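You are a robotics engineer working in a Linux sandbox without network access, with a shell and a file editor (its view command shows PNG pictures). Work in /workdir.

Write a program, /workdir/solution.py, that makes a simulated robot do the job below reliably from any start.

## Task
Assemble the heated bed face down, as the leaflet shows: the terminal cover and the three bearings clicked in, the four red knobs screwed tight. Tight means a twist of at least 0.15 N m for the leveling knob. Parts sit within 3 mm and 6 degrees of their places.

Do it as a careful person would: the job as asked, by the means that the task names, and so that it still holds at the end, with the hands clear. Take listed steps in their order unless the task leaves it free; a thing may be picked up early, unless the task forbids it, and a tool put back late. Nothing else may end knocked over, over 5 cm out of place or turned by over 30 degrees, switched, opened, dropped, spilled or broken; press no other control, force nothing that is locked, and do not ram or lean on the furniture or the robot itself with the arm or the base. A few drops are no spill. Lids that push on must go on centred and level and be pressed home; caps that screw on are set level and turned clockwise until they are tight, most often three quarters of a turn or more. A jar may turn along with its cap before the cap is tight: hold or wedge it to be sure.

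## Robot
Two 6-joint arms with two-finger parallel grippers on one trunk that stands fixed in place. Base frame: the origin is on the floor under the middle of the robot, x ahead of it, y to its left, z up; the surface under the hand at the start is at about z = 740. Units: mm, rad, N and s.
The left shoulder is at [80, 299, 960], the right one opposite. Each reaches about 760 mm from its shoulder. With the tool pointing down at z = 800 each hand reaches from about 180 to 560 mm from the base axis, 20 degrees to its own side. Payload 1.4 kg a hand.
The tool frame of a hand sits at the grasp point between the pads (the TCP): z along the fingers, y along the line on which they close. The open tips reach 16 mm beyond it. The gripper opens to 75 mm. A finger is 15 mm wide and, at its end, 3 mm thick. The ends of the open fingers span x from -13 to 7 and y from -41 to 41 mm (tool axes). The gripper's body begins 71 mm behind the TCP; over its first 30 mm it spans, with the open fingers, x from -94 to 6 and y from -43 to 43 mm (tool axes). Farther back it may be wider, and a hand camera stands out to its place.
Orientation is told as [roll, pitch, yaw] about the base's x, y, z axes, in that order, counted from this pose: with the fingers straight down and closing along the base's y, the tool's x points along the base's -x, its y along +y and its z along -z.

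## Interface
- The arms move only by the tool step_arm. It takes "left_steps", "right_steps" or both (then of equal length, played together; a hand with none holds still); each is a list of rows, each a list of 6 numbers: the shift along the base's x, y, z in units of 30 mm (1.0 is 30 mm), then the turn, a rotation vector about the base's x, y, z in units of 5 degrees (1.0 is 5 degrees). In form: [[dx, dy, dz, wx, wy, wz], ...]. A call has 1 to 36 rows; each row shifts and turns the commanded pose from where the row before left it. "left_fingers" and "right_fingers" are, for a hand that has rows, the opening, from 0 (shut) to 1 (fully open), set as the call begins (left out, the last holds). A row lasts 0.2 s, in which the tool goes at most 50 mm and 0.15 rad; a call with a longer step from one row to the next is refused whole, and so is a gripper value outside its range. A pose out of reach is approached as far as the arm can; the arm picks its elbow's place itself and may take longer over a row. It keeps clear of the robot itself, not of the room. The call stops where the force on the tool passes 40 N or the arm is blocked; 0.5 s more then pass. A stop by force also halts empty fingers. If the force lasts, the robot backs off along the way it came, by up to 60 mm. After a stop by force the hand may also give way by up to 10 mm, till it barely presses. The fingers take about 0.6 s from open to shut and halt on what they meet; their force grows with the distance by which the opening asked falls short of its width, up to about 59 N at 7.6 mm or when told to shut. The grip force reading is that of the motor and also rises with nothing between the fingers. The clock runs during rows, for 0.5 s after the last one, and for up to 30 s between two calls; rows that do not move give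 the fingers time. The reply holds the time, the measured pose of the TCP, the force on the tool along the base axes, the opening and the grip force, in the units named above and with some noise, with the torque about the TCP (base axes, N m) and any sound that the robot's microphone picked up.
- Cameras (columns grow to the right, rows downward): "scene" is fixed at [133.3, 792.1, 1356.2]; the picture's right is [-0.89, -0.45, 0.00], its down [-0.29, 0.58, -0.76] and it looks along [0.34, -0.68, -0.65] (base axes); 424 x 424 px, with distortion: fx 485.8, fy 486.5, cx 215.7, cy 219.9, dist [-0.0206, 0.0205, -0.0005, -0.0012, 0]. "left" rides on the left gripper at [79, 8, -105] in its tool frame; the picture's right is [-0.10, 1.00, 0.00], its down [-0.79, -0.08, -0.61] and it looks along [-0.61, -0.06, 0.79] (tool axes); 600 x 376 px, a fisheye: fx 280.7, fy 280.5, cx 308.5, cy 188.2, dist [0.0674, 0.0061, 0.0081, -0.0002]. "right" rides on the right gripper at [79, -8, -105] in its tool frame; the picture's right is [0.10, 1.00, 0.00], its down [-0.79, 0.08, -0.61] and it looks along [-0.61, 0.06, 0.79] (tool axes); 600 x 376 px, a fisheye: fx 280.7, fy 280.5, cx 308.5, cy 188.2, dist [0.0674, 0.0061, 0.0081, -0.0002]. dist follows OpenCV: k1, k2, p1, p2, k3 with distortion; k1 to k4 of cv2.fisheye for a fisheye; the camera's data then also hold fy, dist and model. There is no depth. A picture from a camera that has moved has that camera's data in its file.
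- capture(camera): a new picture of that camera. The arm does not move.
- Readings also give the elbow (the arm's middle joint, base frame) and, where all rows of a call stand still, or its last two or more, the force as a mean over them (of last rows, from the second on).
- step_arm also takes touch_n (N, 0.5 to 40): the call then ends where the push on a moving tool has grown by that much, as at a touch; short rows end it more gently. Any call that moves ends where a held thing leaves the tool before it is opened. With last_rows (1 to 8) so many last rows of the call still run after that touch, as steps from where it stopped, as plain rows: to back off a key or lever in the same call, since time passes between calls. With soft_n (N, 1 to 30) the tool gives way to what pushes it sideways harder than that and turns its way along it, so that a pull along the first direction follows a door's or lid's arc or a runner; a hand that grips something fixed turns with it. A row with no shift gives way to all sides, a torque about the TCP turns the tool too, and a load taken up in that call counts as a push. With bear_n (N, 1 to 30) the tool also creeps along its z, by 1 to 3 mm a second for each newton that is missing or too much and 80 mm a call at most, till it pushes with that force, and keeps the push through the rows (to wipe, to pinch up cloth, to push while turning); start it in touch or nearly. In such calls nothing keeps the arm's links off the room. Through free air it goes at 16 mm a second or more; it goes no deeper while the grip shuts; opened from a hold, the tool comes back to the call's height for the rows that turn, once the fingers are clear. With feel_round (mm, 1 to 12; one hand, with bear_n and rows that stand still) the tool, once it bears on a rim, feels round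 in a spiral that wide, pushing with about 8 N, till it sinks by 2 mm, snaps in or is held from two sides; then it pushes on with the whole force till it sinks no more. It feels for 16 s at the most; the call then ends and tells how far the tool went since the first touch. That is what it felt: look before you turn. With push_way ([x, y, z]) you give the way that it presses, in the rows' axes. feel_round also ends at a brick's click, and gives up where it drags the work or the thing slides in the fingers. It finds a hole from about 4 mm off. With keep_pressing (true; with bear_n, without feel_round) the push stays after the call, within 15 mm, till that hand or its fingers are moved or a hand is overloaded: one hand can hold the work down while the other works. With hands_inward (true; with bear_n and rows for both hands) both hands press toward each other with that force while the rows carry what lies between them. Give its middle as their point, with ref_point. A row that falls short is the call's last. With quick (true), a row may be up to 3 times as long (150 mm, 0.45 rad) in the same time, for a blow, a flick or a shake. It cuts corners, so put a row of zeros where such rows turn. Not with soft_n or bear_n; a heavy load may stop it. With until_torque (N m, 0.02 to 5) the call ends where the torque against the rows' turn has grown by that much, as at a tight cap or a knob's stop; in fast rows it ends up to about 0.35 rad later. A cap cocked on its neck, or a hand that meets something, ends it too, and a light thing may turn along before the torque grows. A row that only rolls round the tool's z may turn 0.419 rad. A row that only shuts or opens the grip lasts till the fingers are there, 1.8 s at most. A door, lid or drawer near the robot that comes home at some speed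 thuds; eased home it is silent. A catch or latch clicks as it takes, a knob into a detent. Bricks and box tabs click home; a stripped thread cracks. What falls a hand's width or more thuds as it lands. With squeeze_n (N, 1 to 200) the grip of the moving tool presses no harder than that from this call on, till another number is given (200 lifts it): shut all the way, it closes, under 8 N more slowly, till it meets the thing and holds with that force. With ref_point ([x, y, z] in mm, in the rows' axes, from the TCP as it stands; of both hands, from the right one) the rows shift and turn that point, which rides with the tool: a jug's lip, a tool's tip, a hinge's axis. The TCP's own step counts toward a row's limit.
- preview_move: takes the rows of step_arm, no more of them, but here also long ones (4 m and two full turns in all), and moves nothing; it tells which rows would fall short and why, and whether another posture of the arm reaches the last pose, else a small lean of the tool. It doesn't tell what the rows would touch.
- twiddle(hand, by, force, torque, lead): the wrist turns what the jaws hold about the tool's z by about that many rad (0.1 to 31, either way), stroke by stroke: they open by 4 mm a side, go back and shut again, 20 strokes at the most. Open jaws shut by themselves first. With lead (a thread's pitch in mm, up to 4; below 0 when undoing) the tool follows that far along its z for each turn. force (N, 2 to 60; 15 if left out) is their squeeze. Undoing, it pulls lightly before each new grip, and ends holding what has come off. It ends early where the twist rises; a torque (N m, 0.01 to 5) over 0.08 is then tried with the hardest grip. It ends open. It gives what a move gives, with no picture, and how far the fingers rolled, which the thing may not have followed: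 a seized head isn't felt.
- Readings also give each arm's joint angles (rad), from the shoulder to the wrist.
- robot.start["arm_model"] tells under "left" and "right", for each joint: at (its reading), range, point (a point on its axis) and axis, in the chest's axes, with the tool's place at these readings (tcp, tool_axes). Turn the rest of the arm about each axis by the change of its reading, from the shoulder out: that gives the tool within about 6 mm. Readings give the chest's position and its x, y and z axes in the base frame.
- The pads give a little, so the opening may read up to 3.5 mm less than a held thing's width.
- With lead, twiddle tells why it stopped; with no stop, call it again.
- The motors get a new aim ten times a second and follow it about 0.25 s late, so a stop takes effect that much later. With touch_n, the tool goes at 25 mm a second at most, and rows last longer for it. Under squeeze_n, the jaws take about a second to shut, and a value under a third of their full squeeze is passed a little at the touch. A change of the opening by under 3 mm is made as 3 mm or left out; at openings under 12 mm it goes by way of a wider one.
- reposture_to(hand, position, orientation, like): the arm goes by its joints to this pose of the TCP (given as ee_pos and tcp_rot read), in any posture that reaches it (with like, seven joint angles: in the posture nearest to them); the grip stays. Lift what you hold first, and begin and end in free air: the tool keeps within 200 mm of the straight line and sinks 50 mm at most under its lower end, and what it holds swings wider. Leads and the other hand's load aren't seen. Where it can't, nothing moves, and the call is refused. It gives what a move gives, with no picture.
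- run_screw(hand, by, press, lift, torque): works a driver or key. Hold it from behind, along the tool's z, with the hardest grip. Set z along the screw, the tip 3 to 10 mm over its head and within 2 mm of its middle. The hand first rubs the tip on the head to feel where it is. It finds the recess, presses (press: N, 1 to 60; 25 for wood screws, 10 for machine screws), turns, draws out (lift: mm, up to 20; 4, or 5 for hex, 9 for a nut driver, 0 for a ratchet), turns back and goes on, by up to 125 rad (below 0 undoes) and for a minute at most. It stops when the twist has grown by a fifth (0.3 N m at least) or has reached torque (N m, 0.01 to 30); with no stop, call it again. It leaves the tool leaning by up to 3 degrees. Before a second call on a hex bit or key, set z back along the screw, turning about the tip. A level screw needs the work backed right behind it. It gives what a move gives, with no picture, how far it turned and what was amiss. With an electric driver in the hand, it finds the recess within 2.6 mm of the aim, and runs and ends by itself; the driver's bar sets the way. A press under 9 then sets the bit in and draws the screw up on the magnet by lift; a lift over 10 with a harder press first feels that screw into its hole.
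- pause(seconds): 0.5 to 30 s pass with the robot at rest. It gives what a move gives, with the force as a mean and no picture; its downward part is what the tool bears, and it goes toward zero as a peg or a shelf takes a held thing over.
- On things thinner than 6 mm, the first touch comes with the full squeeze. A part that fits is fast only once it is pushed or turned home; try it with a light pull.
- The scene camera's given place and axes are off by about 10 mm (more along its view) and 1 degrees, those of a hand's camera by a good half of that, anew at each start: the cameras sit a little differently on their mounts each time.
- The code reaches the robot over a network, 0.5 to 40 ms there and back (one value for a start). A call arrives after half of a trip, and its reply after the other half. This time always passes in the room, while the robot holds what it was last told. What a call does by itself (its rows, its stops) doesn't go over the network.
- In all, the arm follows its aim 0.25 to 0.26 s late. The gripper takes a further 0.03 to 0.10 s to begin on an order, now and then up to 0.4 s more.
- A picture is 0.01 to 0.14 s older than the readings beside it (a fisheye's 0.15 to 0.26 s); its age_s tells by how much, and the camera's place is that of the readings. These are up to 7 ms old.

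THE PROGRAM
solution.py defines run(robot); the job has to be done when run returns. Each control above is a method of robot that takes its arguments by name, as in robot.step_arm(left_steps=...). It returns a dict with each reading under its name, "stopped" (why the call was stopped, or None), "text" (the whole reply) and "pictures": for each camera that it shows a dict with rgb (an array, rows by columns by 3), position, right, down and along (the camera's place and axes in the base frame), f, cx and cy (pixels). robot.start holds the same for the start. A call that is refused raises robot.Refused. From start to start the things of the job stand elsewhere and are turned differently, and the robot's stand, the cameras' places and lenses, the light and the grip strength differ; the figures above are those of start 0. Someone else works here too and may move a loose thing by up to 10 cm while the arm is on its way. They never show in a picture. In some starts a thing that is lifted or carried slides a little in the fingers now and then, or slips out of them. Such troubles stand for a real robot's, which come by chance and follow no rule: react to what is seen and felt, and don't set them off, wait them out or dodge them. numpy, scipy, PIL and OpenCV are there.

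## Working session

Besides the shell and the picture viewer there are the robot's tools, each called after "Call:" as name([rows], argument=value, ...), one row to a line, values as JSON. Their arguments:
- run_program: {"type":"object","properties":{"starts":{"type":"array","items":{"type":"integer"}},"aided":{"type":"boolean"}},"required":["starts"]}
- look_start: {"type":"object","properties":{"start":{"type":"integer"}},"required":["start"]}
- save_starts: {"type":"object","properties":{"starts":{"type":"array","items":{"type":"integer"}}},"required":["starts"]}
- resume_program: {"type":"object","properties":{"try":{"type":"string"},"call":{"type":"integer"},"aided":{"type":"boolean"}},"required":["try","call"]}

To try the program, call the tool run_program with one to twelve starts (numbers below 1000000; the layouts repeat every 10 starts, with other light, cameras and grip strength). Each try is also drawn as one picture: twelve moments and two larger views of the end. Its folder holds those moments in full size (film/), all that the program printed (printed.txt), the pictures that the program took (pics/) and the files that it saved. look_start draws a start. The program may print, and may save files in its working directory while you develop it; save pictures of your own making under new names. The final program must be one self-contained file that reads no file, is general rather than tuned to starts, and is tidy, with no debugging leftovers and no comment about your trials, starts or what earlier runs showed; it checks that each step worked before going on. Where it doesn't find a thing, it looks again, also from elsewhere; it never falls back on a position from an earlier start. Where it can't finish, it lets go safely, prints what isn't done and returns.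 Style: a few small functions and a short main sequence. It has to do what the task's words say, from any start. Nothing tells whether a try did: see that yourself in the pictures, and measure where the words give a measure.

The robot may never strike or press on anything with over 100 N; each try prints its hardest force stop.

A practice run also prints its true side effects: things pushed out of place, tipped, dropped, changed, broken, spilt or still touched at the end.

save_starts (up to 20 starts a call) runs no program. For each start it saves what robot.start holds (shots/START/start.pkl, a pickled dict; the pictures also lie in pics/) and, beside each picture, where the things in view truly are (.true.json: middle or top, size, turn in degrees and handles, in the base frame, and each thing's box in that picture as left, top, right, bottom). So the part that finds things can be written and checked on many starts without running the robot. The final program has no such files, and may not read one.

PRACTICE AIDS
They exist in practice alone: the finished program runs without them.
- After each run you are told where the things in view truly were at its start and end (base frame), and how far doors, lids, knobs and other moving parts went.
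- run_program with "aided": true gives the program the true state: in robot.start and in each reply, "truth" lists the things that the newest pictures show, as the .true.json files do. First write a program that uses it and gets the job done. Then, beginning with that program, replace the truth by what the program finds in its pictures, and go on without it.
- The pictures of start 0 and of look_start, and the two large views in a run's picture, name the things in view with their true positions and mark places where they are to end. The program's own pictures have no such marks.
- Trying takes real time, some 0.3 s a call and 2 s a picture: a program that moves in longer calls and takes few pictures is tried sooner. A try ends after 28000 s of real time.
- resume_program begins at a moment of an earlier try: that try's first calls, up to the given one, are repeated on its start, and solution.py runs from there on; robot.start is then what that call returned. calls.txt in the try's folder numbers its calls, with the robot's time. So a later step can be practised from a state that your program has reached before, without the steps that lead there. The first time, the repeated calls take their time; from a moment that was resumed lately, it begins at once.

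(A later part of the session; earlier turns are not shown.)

```bash
cd /workdir && ls && wc -l p?_*.py && cat solution.py && cat harness.py
```

```text
__pycache__
crops.py
d_calib.py
dbg.py
dev.py
dev_full.py
devlog.py
ex.py
harness.py
jl.py
last.sh
lay.py
mo.py
mont.py
old
p1_base.py
p2_vision.py
p3_things.py
p4_calib.py
p5_bench.py
p6_plan.py
p7_hands.py
p8_knobs.py
p9_main.py
pics
plot.py
rep.py
rig.py
runs
sh.py
shots
sol.py
solution.py
start0
summ.sh
t1.py
t10.py
t11.py
t12.py
t13.py
t14.py
t15.py
t16.py
t17.py
t18.py
t19.py
t2.py
t20.py
t21.py
t22.py
t23.py
t24.py
t25.py
t26.py
t27.py
t28.py
t29.py
t3.py
t30.py
t31.py
t32.py
t33.py
t34.py
t35.py
t36.py
t4.py
t40.py
t41.py
t42.py
t43.py
t44.py
t45.py
t46.py
t47.py
t48.py
t49.py
t5.py
t6.py
t7.py
t8.py
t9.py
v
vis.py
  303 p1_base.py
  224 p2_vision.py
  207 p3_things.py
   66 p4_calib.py
  102 p5_bench.py
  123 p6_plan.py
  182 p7_hands.py
   94 p8_knobs.py
  170 p9_main.py
 1471 total
import sys
sys.path.insert(0,'/workdir')
import os
os.environ['OMP_NUM_THREADS']='1'
import harness
S=harness.load()
from devlog import *
def main(robot):
    bench,k=begin(robot,abort=6)
    steps(bench,k)
def run(robot): harness.drive(main,robot)
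import pickle,sys,glob,numpy as np,types,time,traceback
sys.path.insert(0,'/workdir')
np.set_printoptions(precision=3,suppress=True,linewidth=170)
def build():
    return '\n\n'.join(open(f).read() for f in sorted(glob.glob('/workdir/p[0-9]_*.py')))
def load():
    m=types.ModuleType('sol');sys.modules['sol']=m;src=build();open('/workdir/sol.py','w').write(src);exec(compile(src,'/workdir/sol.py','exec'),m.__dict__);return m
class Proxy:
    def __init__(s,robot): s._r=robot;s.start=robot.start;s.Refused=robot.Refused;s.log=[('start',{},robot.start)];s.truth=robot.start.get('truth')
    def __getattr__(s,n):
        if n.startswith('_'): raise AttributeError(n)
        f=getattr(s._r,n)
        def g(**kw):
            r=f(**kw);s.truth=r.get('truth',s.truth);q={k:v for k,v in r.items() if k!='text' or n!='capture'}
            if 'pictures' in q: q['pictures']={c:{k:v for k,v in p.items() if k!='rgb'} for c,p in q['pictures'].items()}
            s.log.append((n,kw,q));return r
        return g
    def save(s): pickle.dump(s.log,open('log.pkl','wb'))
    def __getstate__(s): return {}
def drive(fn,robot):
    p=Proxy(robot);old=sys.stdout;sys.stdout=open('o.txt','w',buffering=1)
    try: fn(p)
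    except BaseException: traceback.print_exc(file=sys.stdout)
    finally: sys.stdout=old;p.save()
    print(''.join(open('o.txt').readlines()[-3:])[-400:])
```

```bash
cd /workdir && cat p1_base.py p2_vision.py
```

```text
"""Assemble the heated bed face down, in the order of the leaflet.

Each arm is first calibrated against the bed with its hand camera. Every part is
then found by colour, measured by fitting its outline, and set by eye and feel.
Frames are 4x4 matrices in the base frame; lengths are in mm, angles in rad.
"""
import contextlib
import copy
import itertools
from collections import namedtuple

import cv2
import numpy as np
from scipy.optimize import least_squares
from scipy.spatial import ConvexHull
from scipy.spatial.transform import Rotation

TABLE = 740.0
DEG = np.pi / 180


class Trouble(Exception):
    """A step did not work."""


# ---------------------------------------------------------------- frames

def frame(at=(0, 0, 0), turn=(0, 0, 0)):
    m = np.eye(4)
    m[:3, :3], m[:3, 3] = cv2.Rodrigues(np.array(turn, float))[0], at
    return m


def spin(axis, angle):
    return frame(turn=np.eye(3)[axis] * angle)


def lifted(m, height):
    return frame((0, 0, height)) @ m


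def apply(m, points):
    return np.asarray(points, float) @ m[:3, :3].T + m[:3, 3]


def gap(a, b):
    """Shift and turn, in base axes, that lead from frame a to frame b."""
    return np.r_[b[:3, 3] - a[:3, 3], Rotation.from_matrix(b[:3, :3] @ a[:3, :3].T).as_rotvec()]


def moved(m, step):
    return frame(m[:3, 3] + step[:3], step[3:]) @ frame(-m[:3, 3]) @ m


def level(x, y, yaw=0.0):
    """A frame on the table."""
    return frame((x, y, TABLE), (0, 0, yaw))


def heading(m):
    return np.arctan2(m[1, 0], m[0, 0])


def upright(m):
    """The frame on the table below this one."""
    return level(*m[:2, 3], heading(m))


inv, norm = np.linalg.inv, np.linalg.norm
DOWN = spin(1, np.pi)


# ---------------------------------------------------------------- kinematics

LINKS = [(2, (0, 0, 0), 0), (1, (20, 0, 0), 0), (1, (0, 0, 264), -np.pi / 2),
         (1, (245, 0, 60), -np.pi / 2), (0, (0, 0, -74), 0), (2, (0, 0, 0), 0)]
FLANGE = frame((-44, 0, -166.3)) @ DOWN
LOWEST = np.array([-2.3, -1.4, 0.56, -1.41, -1.41, -1.94])
HIGHEST = np.array([2.3, 1.9, 2.9, 1.41, 1.41, 1.94])
FRICTION = np.array([6, 21, 15, 13, 11, 11]) * 1e-3      # lag of a moving joint
WRIST_LAG = np.array([0, 0, 0, 0.8, 0.6, 0.6])           # in rows
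BREAKAWAY = np.array([11, 26, 20, 17, 14, 12]) * 1e-3    # a pulse moves a joint from here on,
RESPONSE = np.array([0.8, 1.3, 1.3, 0.9, 0.85, 0.85])   # by this share of the rest,
JERK = np.array([2.5, 4.5, 5, 2.5, 1.5, 1.5]) * 1e-3     # with this scatter
BACKLASH = np.array([1.1, 0, 0, 0.3, 0.3, 0.3]) * 1e-3
SAG = 1 + np.array([0, 7, 4, 1.5, -6.5, 0]) * 1e-3      # true angle for each radian read
LEAN = np.array([0, -0.0143])                          # of the trunk, about x and y


def chain(base, joints):
    """Frames of the six joints and of the tool."""
    frames = [frame(base)]
    for (axis, offset, zero), angle in zip(LINKS, joints):
        frames.append(frames[-1] @ frame(offset, np.eye(3)[axis] * (angle + zero)))
    return frames[1:] + [frames[-1] @ FLANGE]


def jacobian(base, joints, point):
    frames = chain(base, joints)
    axes = np.array([m[:3, link[0]] for m, link in zip(frames, LINKS)])
    return np.vstack([np.cross(axes, [point - m[:3, 3] for m in frames[:6]]).T, axes.T])


def inverse(tools):
    """Joint angles for tool frames; the elbow stays straight where it is too far."""
    x, y, above, _ = np.moveaxis(tools @ inv(FLANGE), (-2, -1), (0, 1))
    swing = np.arctan2(y[3], x[3])
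    ahead, aside = x * np.cos(swing) + y * np.sin(swing), y * np.cos(swing) - x * np.sin(swing)
    pitch, lean, roll = np.arctan2(ahead[2], above[2]), -np.arcsin(aside[2]), np.arctan2(aside[0], aside[1])
    out, up = ahead[3] - 20 + 74 * np.sin(pitch), above[3] + 74 * np.cos(pitch)
    upper, fore = 264, np.hypot(245, 60)
    bend = np.arccos(np.clip((out ** 2 + up ** 2 - upper ** 2 - fore ** 2) / (2 * upper * fore), -1, 1))
    shoulder = np.arctan2(out, up) - np.arctan2(fore * np.sin(bend), upper + fore * np.cos(bend))
    elbow = bend + np.arctan2(60, 245)
    return np.stack([swing, shoulder, elbow, pitch + np.pi - shoulder - elbow, lean, roll], -1)


# ---------------------------------------------------------------- the arm

class Arm:
    """One arm, steered joint by joint so that friction can be allowed for."""

    def __init__(self, robot, name):
        self.robot, self.name, self.side = robot, name, 1 if name == "left" else -1
        self.base = np.array([60, 300.0 * self.side, 960])
        picture = robot.start["pictures"][name]
        axes = np.array([picture["right"], picture["down"], picture["along"]]).T
        given = frame(picture["position"], Rotation.from_matrix(axes).as_rotvec())
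        self.mount = inv(self.read_tool(robot.start)) @ given
        self.errors = np.zeros(17)            # joint zeros, base shift and lean, camera shift and turn
        self.joints = self.aim = self.read_joints(robot.start)
        self.way, self.breakaway = np.zeros(6), np.array([BREAKAWAY, BREAKAWAY])
        self.balance, self.snaps, self.load, self.other = np.float32(1), 0, None, None
        self.take(robot.start)

    def read_tool(self, reply):
        turn = Rotation.from_euler("xyz", reply[self.name + "_tcp_rot"]).as_rotvec()
        return frame(reply[self.name + "_ee_pos"], turn) @ DOWN

    def read_joints(self, reply):
        q, tool = reply[self.name + "_joint angles"], self.read_tool(reply)
        joints = np.array([-self.side * q[0], q[1], q[3], q[4], self.side * (q[5] - np.pi / 2), self.side * q[6]])
        scale = np.array([4, 4, 4, 1500, 1500, 1500])
        jac = scale[:, None] * jacobian(self.base, joints, tool[:3, 3])
        miss = scale * gap(chain(self.base, joints)[-1], tool)
        return joints + np.linalg.solve(jac.T @ jac + np.eye(6) * 1500 ** 2, jac.T @ miss)

    def take(self, reply):
        joints = self.read_joints(reply)
        self.went, self.joints, self.reply = joints - self.joints, joints, reply
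        self.way = np.clip(self.way + self.went / 0.004, -1, 1)
        self.width = reply[self.name + "_width"]
        self.snaps += "snap" in str(reply.get("heard"))
        return reply

    def stand(self, errors):
        return frame(self.base + errors[6:9], (*LEAN + errors[9:11], 0))

    def tool(self, joints=None, way=None, errors=None):
        """Where the tool truly is at these readings."""
        joints = self.joints if joints is None else joints
        way = self.way if way is None else way
        errors = self.errors if errors is None else errors
        return self.stand(errors) @ chain((0, 0, 0), joints * SAG + errors[:6] - BACKLASH * way)[-1]

    def held(self):
        """Where the part in hand is."""
        return self.tool() @ self.load.hold

    def eye(self, errors=None):
        """The camera in the tool frame."""
        errors = self.errors if errors is None else errors
        return self.mount @ frame(errors[11:14], errors[14:])

    def solve(self, tool):
        return (inverse(inv(self.stand(self.errors)) @ tool) - self.errors[:6]) / SAG

    def strain(self, tools):
        """How awkward tool frames are for the arm; infinite out of reach or too near the trunk."""
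        joints, ahead = self.solve(tools), tools[..., 0, :] @ np.array([(40, 0, -166, 1), (-44, 0, -70, 1)]).T
        within = ((joints > LOWEST) & (joints < HIGHEST)).all(-1) & (ahead > (205, 255)).all(-1)
        elbow, lean, roll = np.maximum(1.2 - joints[..., 2], 0), joints[..., 4], joints[..., 5]
        return np.where(within, (elbow / 0.35) ** 2 + (lean / 0.7) ** 2 + (roll / 1.6) ** 4, np.inf)

    def azimuth(self, point):
        return np.arctan2(point[1] - self.base[1], point[0] - self.base[0])

    def play(self, aims, opening=None, **options):
        """Send the motors through these joint angles, a row or more each; returns why they stopped, if they did."""
        rows = []
        for aim in aims:
            for count in itertools.count(1):
                tools = np.array([chain(self.base, joints)[-1] for joints in np.linspace(self.aim, aim, count + 1)])
                tools[:, :3, 3] = tools[:, :3, 3].round(1)      # the robot keeps its command in tenths of a mm
                steps = np.array([gap(*pair) for pair in zip(tools, tools[1:])])
                if max(norm(steps[:, :3], axis=1).max() / 48, norm(steps[:, 3:], axis=1).max() / 0.145,
                       abs(aim - self.aim).max() / count / 0.25) < 1:
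                    break
            rows += (steps / np.repeat([30, 5 * DEG], 3)).tolist()
            self.aim = aim
        if opening is not None:
            options[self.name + "_fingers"] = float(np.clip(opening / 75, 0, 1))
        before = self.joints
        for first in range(0, len(rows), 36):
            reply = self.take(self.robot.step_arm(**{self.name + "_steps": rows[first:first + 36]}, **options))
            if any("out of reach" in key for key in reply):
                self.rest()
                raise Trouble("the %s arm fell short of a pose" % self.name)
            if reply["stopped"]:
                self.rest()
                break
        self.went = self.joints - before
        return reply["stopped"]

    def rest(self):
        """Tell the motors of both arms to stay where they are."""
        reply = self.reply
        for arm in (self.other, self):
            arm.take(reply)
            arm.aim = arm.joints
            with contextlib.suppress(self.robot.Refused):
                reply = arm.take(self.robot.reposture_to(hand=arm.name, position=reply[arm.name + "_ee_pos"],
                                                         orientation=reply[arm.name + "_tcp_rot"]))

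    def grip(self, opening):
        """Set the fingers and wait till they are there."""
        self.play([self.aim] * 5, opening)

    def relax(self):
        """Stop pressing."""
        self.play(np.linspace(self.aim, self.joints, 4)[1:])

    def follow(self, path, opening=None, **options):
        """Go through these joint angles, leading each joint by its friction and lag."""
        path = np.array([self.joints, *path, path[-1], path[-1]])
        ahead = np.diff(path, axis=0)
        going = abs(path - path[0]).max(0) > 0.002
        way, aims = np.zeros(6), []
        for k in range(len(ahead) - 1):
            way = np.where(going & (abs(ahead[k]) > 1e-4), np.sign(ahead[k]), way)
            aims.append(path[k + 1] + FRICTION * way + WRIST_LAG * ahead[k + 1])
        return self.play(aims + [aims[-1], path[-1]], opening, **options)

    def nudge(self, step):
        """Shift joints a little by a short pulse, and learn from the outcome how hard they stick."""
        way = (step > 0).astype(int), np.arange(6)
        pulse = self.joints + np.sign(step) * self.breakaway[way] + step / RESPONSE
        self.play([pulse, pulse, self.joints + step])
        short = np.sign(step) * (step - self.went)
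        self.breakaway[way] += np.where(short > 0.7 * abs(step), 0.002, np.clip(0.25 * short, -0.002, 0.002))
        self.breakaway = np.clip(self.breakaway, 0.6 * BREAKAWAY, 1.4 * BREAKAWAY)

    def go(self, path, opening=None):
        stopped = self.follow(path, opening)
        if stopped:
            raise Trouble(stopped)

    def line(self, tool, pace=15, opening=None):
        """Go straight to a tool frame, by about pace mm a row."""
        here = self.tool(way=0)
        step = gap(here, tool)
        count = int(max(norm(step[:3]), norm(step[3:]) * 300) / pace) + 1
        self.go([self.solve(moved(here, step * k / count)) for k in range(1, count + 1)], opening)

    def travel(self, tool, opening=None, height=85):
        """Go to a tool frame by the joints, with the grasp point at least this far over the table."""
        here = self.tool(way=0)
        up, over = (lifted(m, max(TABLE + height - m[2, 3], 0)) for m in (here, tool))
        path = []
        for start, end, pace in ((here, up, 0.06), (up, over, 0.1), (over, tool, 0.06)):
            start, end = self.solve(start), self.solve(end)
            for joints in np.linspace(start, end, int(abs(end - start).max() / pace) + 2)[1:]:
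                sag = min(self.tool(start)[2, 3], self.tool(end)[2, 3]) - self.tool(joints)[2, 3]
                path.append(self.solve(lifted(self.tool(joints, 0), sag)) if sag > 2 else joints)
        self.go(path, opening)

    def settle(self, tool, point=(0, 0, 0), within=0.5, lever=50, rise=1.0):
        """Creep to a tool frame, judged at a point of the tool, with as few joints as will do."""
        weight, goal = np.array([1, 1, rise, lever, lever, lever]), tool @ frame(point)
        for _ in range(12):
            here = self.tool() @ frame(point)
            miss = weight * gap(here, goal)
            if norm(miss) < within:
                break
            jac = weight[:, None] * jacobian(self.base, self.joints, here[:3, 3])
            step = fewest_joints(jac, miss)
            if not step.any():
                break
            self.nudge(step + 0.5 * np.sign(step) * BACKLASH * (1 - np.sign(step) * self.way))
        return norm(weight * gap(self.tool() @ frame(point), goal))


def fewest_joints(jac, miss):
    """The joint step that leaves the least miss, given that each joint moved adds its scatter."""
    best, least = np.zeros(6), miss @ miss
    for use in map(np.array, itertools.product((False, True), repeat=6)):
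        part = jac[:, use]
        step = np.linalg.solve(part.T @ part + np.eye(use.sum()) * 200, part.T @ miss)
        cost = norm(part @ step - miss) ** 2 + 0.4 * norm(part * JERK[use]) ** 2
        if cost < least:
            best, least = np.zeros(6), cost
            best[use] = step
    return best
# ---------------------------------------------------------------- pictures

FINGER = np.array([(5, 0, 16), (5, 3.5, 16), (-3, 0, 16), (-13, 0, 0), (7, 8, -15), (7, 22, -42),
                   (7, 24, -62), (7, 0, -62), (-60, 0, -62)], float)
TIPS = np.array([(4.1, -40.45, 16), (4.1, 40.45, 16)])
WOOD = np.array([195, 155, 107])
TINTS = {"dull": (-1, 0, 1), "rough": (-1, 0, 1), "steel": (-1.7, 0, 1.7), "line": (0, 0, 1), "red": (1, -1.3, 0),
         "brass": (0, 1, 0), "dark": (0, -1, 0), "teal": (-1, 1, 0), "lime": (-0.5, 1, -0.5)}


class View:
    """A picture of a hand camera, with the arm's state when it was taken."""

    def __init__(self, arm):
        picture = arm.robot.capture(camera=arm.name)["pictures"][arm.name]
        self.raw = np.ascontiguousarray(picture["rgb"], np.uint8)
        self.focal = np.array([picture["f"], picture["fy"]])
        self.centre, self.dist = np.array([picture["cx"], picture["cy"]]), picture["dist"]
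        self.arm, self.joints, self.way, self.width = arm, arm.joints, arm.way, arm.width
        self.refresh()
        red, green, blue = self.raw[::4, ::4].reshape(-1, 3).T.astype(float)
        wood = (red > 110) & (red < 250) & (green > 0.68 * red) & (green < 0.95 * red) & (blue < 0.8 * green)
        if wood.mean() > 0.05:
            arm.balance = np.float32(WOOD / np.median([red[wood], green[wood], blue[wood]], axis=1))
        self.balance = arm.balance

    @property
    def rgb(self):
        return self.raw * self.balance

    def refresh(self):
        """Place the camera by the arm's calibration, and mark what the gripper hides."""
        self.tool = self.arm.tool(self.joints, self.way)
        self.camera = self.tool @ self.arm.eye()
        hidden = np.zeros(self.raw.shape[:2], np.uint8)
        for side in (-1, 1):
            finger = (FINGER + (0, self.width / 2, 0)) * (1, side, 1)
            corners = self.project(apply(inv(self.arm.eye()), finger))
            cv2.fillConvexPoly(hidden, cv2.convexHull(corners.round().astype(np.int32)), 255)
        hidden[int(corners[6, 1]) + 8:, 100:520] = 255
        self.hidden = cv2.dilate(hidden, np.ones((7, 7), np.uint8))
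        self.hidden[[0, 1, 2, -3, -2, -1]] = self.hidden[:, [0, 1, 2, -3, -2, -1]] = 255

    def hide(self, place, bodies):
        """Mark what these convex bodies cover."""
        seen, covered = inv(self.camera) @ place, np.zeros_like(self.hidden)
        for corners in bodies:
            start, end = silhouette(corners, inv(seen)[:3, 3]).transpose(1, 0, 2)
            rim = self.project(apply(seen, np.linspace(start, end, 6, axis=1).reshape(-1, 3)))
            cv2.fillPoly(covered, [rim.round().astype(np.int32)], 255)
        self.hidden = self.hidden | cv2.dilate(covered, np.ones((9, 9), np.uint8))

    def bend(self, angle):
        return angle * np.polyval([*self.dist[::-1], 1], angle ** 2)

    def project(self, points):
        """Pixels of points in the camera's frame."""
        radius = norm(points[..., :2], axis=-1, keepdims=True) + 1e-9
        return self.focal * points[..., :2] / radius * self.bend(np.arctan2(radius, points[..., 2:])) + self.centre

    def pixels(self, points):
        return self.project(apply(inv(self.camera), points))

    def on_plane(self, pixels, height):
        """Where the lines of sight through these pixels cross a level plane."""
        flat = (np.asarray(pixels, float) - self.centre) / self.focal
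        radius = norm(flat, axis=-1, keepdims=True) + 1e-9
        angles = np.linspace(0, 1.4, 500)
        angle = np.interp(radius, self.bend(angles), angles)
        rays = np.concatenate([flat / radius * np.sin(angle), np.cos(angle)], -1) @ self.camera[:3, :3].T
        return self.camera[:3, 3] + rays * (height - self.camera[2, 3]) / np.minimum(rays[..., 2:], -1e-3)

    def colours(self, pixels):
        return sample(self.raw, pixels) * self.balance

    def free(self, pixels):
        return sample(self.hidden, pixels) == 0


def sample(image, pixels):
    spots = np.asarray(pixels, np.float32).reshape(-1, 2)
    padded = np.resize(spots, (len(spots) // 512 + 1, 512, 2))
    values = cv2.remap(image, padded, None, cv2.INTER_LINEAR, borderMode=cv2.BORDER_REPLICATE)
    return values.reshape(-1, *image.shape[2:])[:len(spots)].reshape(*np.shape(pixels)[:-1], *image.shape[2:])


def is_wood(rgb):
    red, green, blue = np.moveaxis(rgb, -1, 0)
    return (red > 75) & (red - blue > 0.27 * red) & (green > 0.64 * red) & (green < 0.95 * red)


def fingertips(views):
    """Pixels of the two open fingertips: the places that are dark in all these views."""
    red, tips = np.sort([view.rgb[120:205, :, 0] for view in views], axis=0)[-2], []
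    for column in (228, 382):
        window = red[:, column - 28:column + 28]
        dark = np.percentile(window, 3)
        cover = np.clip((200 - window) / (200 - dark) * 1.6 - 0.3, 0, 1)
        width = cover.sum(1)
        row = len(width) - int(np.argmax(width[::-1] <= 3))
        if not 5 < row < 75:
            return None
        below = cover[row + 1:row + 4].sum(0)
        tips.append((column - 28 + below @ np.arange(56) / below.sum(),
                     120 + row - (width[row] - 3) / (width[row] - width[row - 1])))
    return np.array(tips)


# ---------------------------------------------------------------- outlines
# An outline is a list of (segments, tint). Seen from the camera, each segment has
# the side that is stronger in that tint on its left; a "line" is a thin white line.

def ring(radius, height, count=24, at=(0, 0)):
    angles = np.arange(count) * 2 * np.pi / count
    return np.c_[at[0] + radius * np.cos(angles), at[1] + radius * np.sin(angles), np.full(count, height)]


def cylinder(radius, low, high, count=24, at=(0, 0)):
    return np.vstack([ring(radius, low, count, at), ring(radius, high, count, at)])


def block(length, width, low, high, at=(0, 0)):
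    return np.array(list(itertools.product((at[0] - length / 2, at[0] + length / 2),
                                           (at[1] - width / 2, at[1] + width / 2), (low, high))), float)


def loop(corners):
    return np.stack([corners, np.roll(corners, -1, 0)], 1)


def silhouette(corners, eye):
    """The rim of a convex body."""
    along = corners.mean(0) - eye
    right = np.cross(along, (0.3, 0.1, 1))
    axes = np.array([right / norm(right), np.cross(right, along) / norm(right) / norm(along)])
    flat = (corners - eye) @ axes.T / ((corners - eye) @ along)[:, None]
    return loop(corners[ConvexHull(flat).vertices])


def plate(corners, thickness, eye):
    """The rim of a flat plate: its lower edge where its side is in view, else its upper edge."""
    segments = loop(np.c_[corners, np.full(len(corners), thickness)])
    outward = np.cross(segments[:, 1] - segments[:, 0], (0, 0, 1))
    segments[((eye - segments[:, 0]) * outward).sum(1) > 0, :, 2] = 0
    return segments


def cluster(boxes, eye):
    """The rim of a body made of upright boxes."""
    rims = np.vstack([silhouette(box, eye) for box in boxes])
    cuts = np.linspace(rims[:, 0], rims[:, 1], 5, axis=1)
    pieces = np.stack([cuts[:, :-1], cuts[:, 1:]], 2).reshape(-1, 2, 3)
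    outward = np.cross(pieces.mean(1) - eye, pieces[:, 1] - pieces[:, 0])
    rays = (pieces.mean(1) - eye + 0.6 * outward / norm(outward, axis=1, keepdims=True))[:, None]
    low, high = (np.min(boxes, 1) - eye) / rays, (np.max(boxes, 1) - eye) / rays
    return pieces[(np.minimum(low, high).max(2) > np.maximum(low, high).min(2)).all(1)]


def edge_points(view, seen, segments, spacing):
    """Points along segments, and their pixels and outward normals; seen is the thing in the camera."""
    ends = view.project(apply(seen, segments))
    reach = np.r_[0, np.cumsum(np.minimum(norm(ends[:, 1] - ends[:, 0], axis=1), 300) + 1e-6)]
    place = np.interp(np.arange(spacing / 2, reach[-1], spacing), reach, np.arange(len(reach)))
    start, run = segments[place.astype(int), 0], np.diff(segments, axis=1)[place.astype(int), 0]
    points = start + run * (place % 1)[:, None]
    pixels = view.project(apply(seen, points))
    ahead = view.project(apply(seen, points + run * 0.01)) - pixels
    return points, pixels, ahead[:, ::-1] * (-1, 1) / (norm(ahead, axis=1, keepdims=True) + 1e-12)


def find_edges(view, pixels, normals, tint, reach):
    """How far along its normal each edge lies, and how strong it is."""
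    steps = np.arange(-reach - 2, reach + 2.01, 0.5)
    spots = pixels[:, None] + steps[:, None] * normals[:, None]
    across = normals[:, None, ::-1] * (1, -1)
    profile = sum(view.colours(spots + k * across) for k in (-1, 0, 1)) @ TINTS[tint] / 3
    if tint == "line":
        strength = 2 * (profile[:, 3:-3] - np.maximum(profile[:, :-6], profile[:, 6:]))
    else:
        strength = profile[:, 1:-5] - profile[:, 5:-1]
    strength = strength * view.free(spots[:, 3:-3])
    steps, rows = steps[3:-3], np.arange(len(pixels))
    best = np.argmax((strength * (1 - 0.3 * (steps / (reach + 0.5)) ** 2))[:, 1:-1], 1) + 1
    before, peak, after = (strength[rows, best + k] for k in (-1, 0, 1))
    fine = np.clip(0.5 * (before - after) / np.minimum(before - 2 * peak + after, -1e-6), -1, 1)
    return steps[best] + 0.5 * fine, peak * ((before != 0) & (after != 0))


def fit(view, outline, guess, spread, reach):
    """Fit an outline to a picture, from a guess that is good to spread (in the thing's own axes).

    Returns the thing's frame and the share of its visible outline that was found.
    """
    start, shift, share = inv(view.camera) @ guess, np.zeros(6), 0
    spread, probe = np.array(spread, float), np.repeat([0.1, 0.001], 3)
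    reaches = [reach * 0.7 ** k for k in range(12) if reach * 0.7 ** k > 2.2] + [2, 2, 2]
    for reach in np.ceil(reaches):
        seen, found, visible = start @ frame(shift[:3], shift[3:]), [], 0
        for segments, tint in outline(inv(seen)[:3, 3]):
            if not len(segments) or tint == ("rough" if reach < 3 else "line"):
                continue
            points, pixels, normals = edge_points(view, seen, segments, 2 if reach < 4 else 4)
            free = view.free(pixels)
            if free.any():
                offset, strength = find_edges(view, pixels[free], normals[free], tint, reach)
                found.append(np.c_[points[free], pixels[free] + offset[:, None] * normals[free],
                                   normals[free]][strength > 16])
                visible += free.sum()
        found = np.vstack(found + [np.zeros((0, 7))])
        if len(found) < 8:
            return guess, 0

        def misses(x):
            pixels = view.project(apply(start @ frame(x[:3], x[3:]), found[:, :3]))
            return ((pixels - found[:, 3:5]) * found[:, 5:]).sum(1)

        for scale in (reach / 2, reach / 3, reach / 5):
            miss = misses(shift)
            jac = np.array([misses(shift + step) - miss for step in np.diag(probe)]).T / probe
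            weight = 1 / (1 + (miss / scale) ** 2) / max(reach / 2, 1) ** 2
            shift -= np.linalg.solve(jac.T * weight @ jac + np.diag(spread ** -2.0),
                                     jac.T * weight @ miss + shift / spread ** 2)
        share = (abs(misses(shift)) < 0.9).sum() / max(visible, 20)
    return guess @ frame(shift[:3], shift[3:]), share
```

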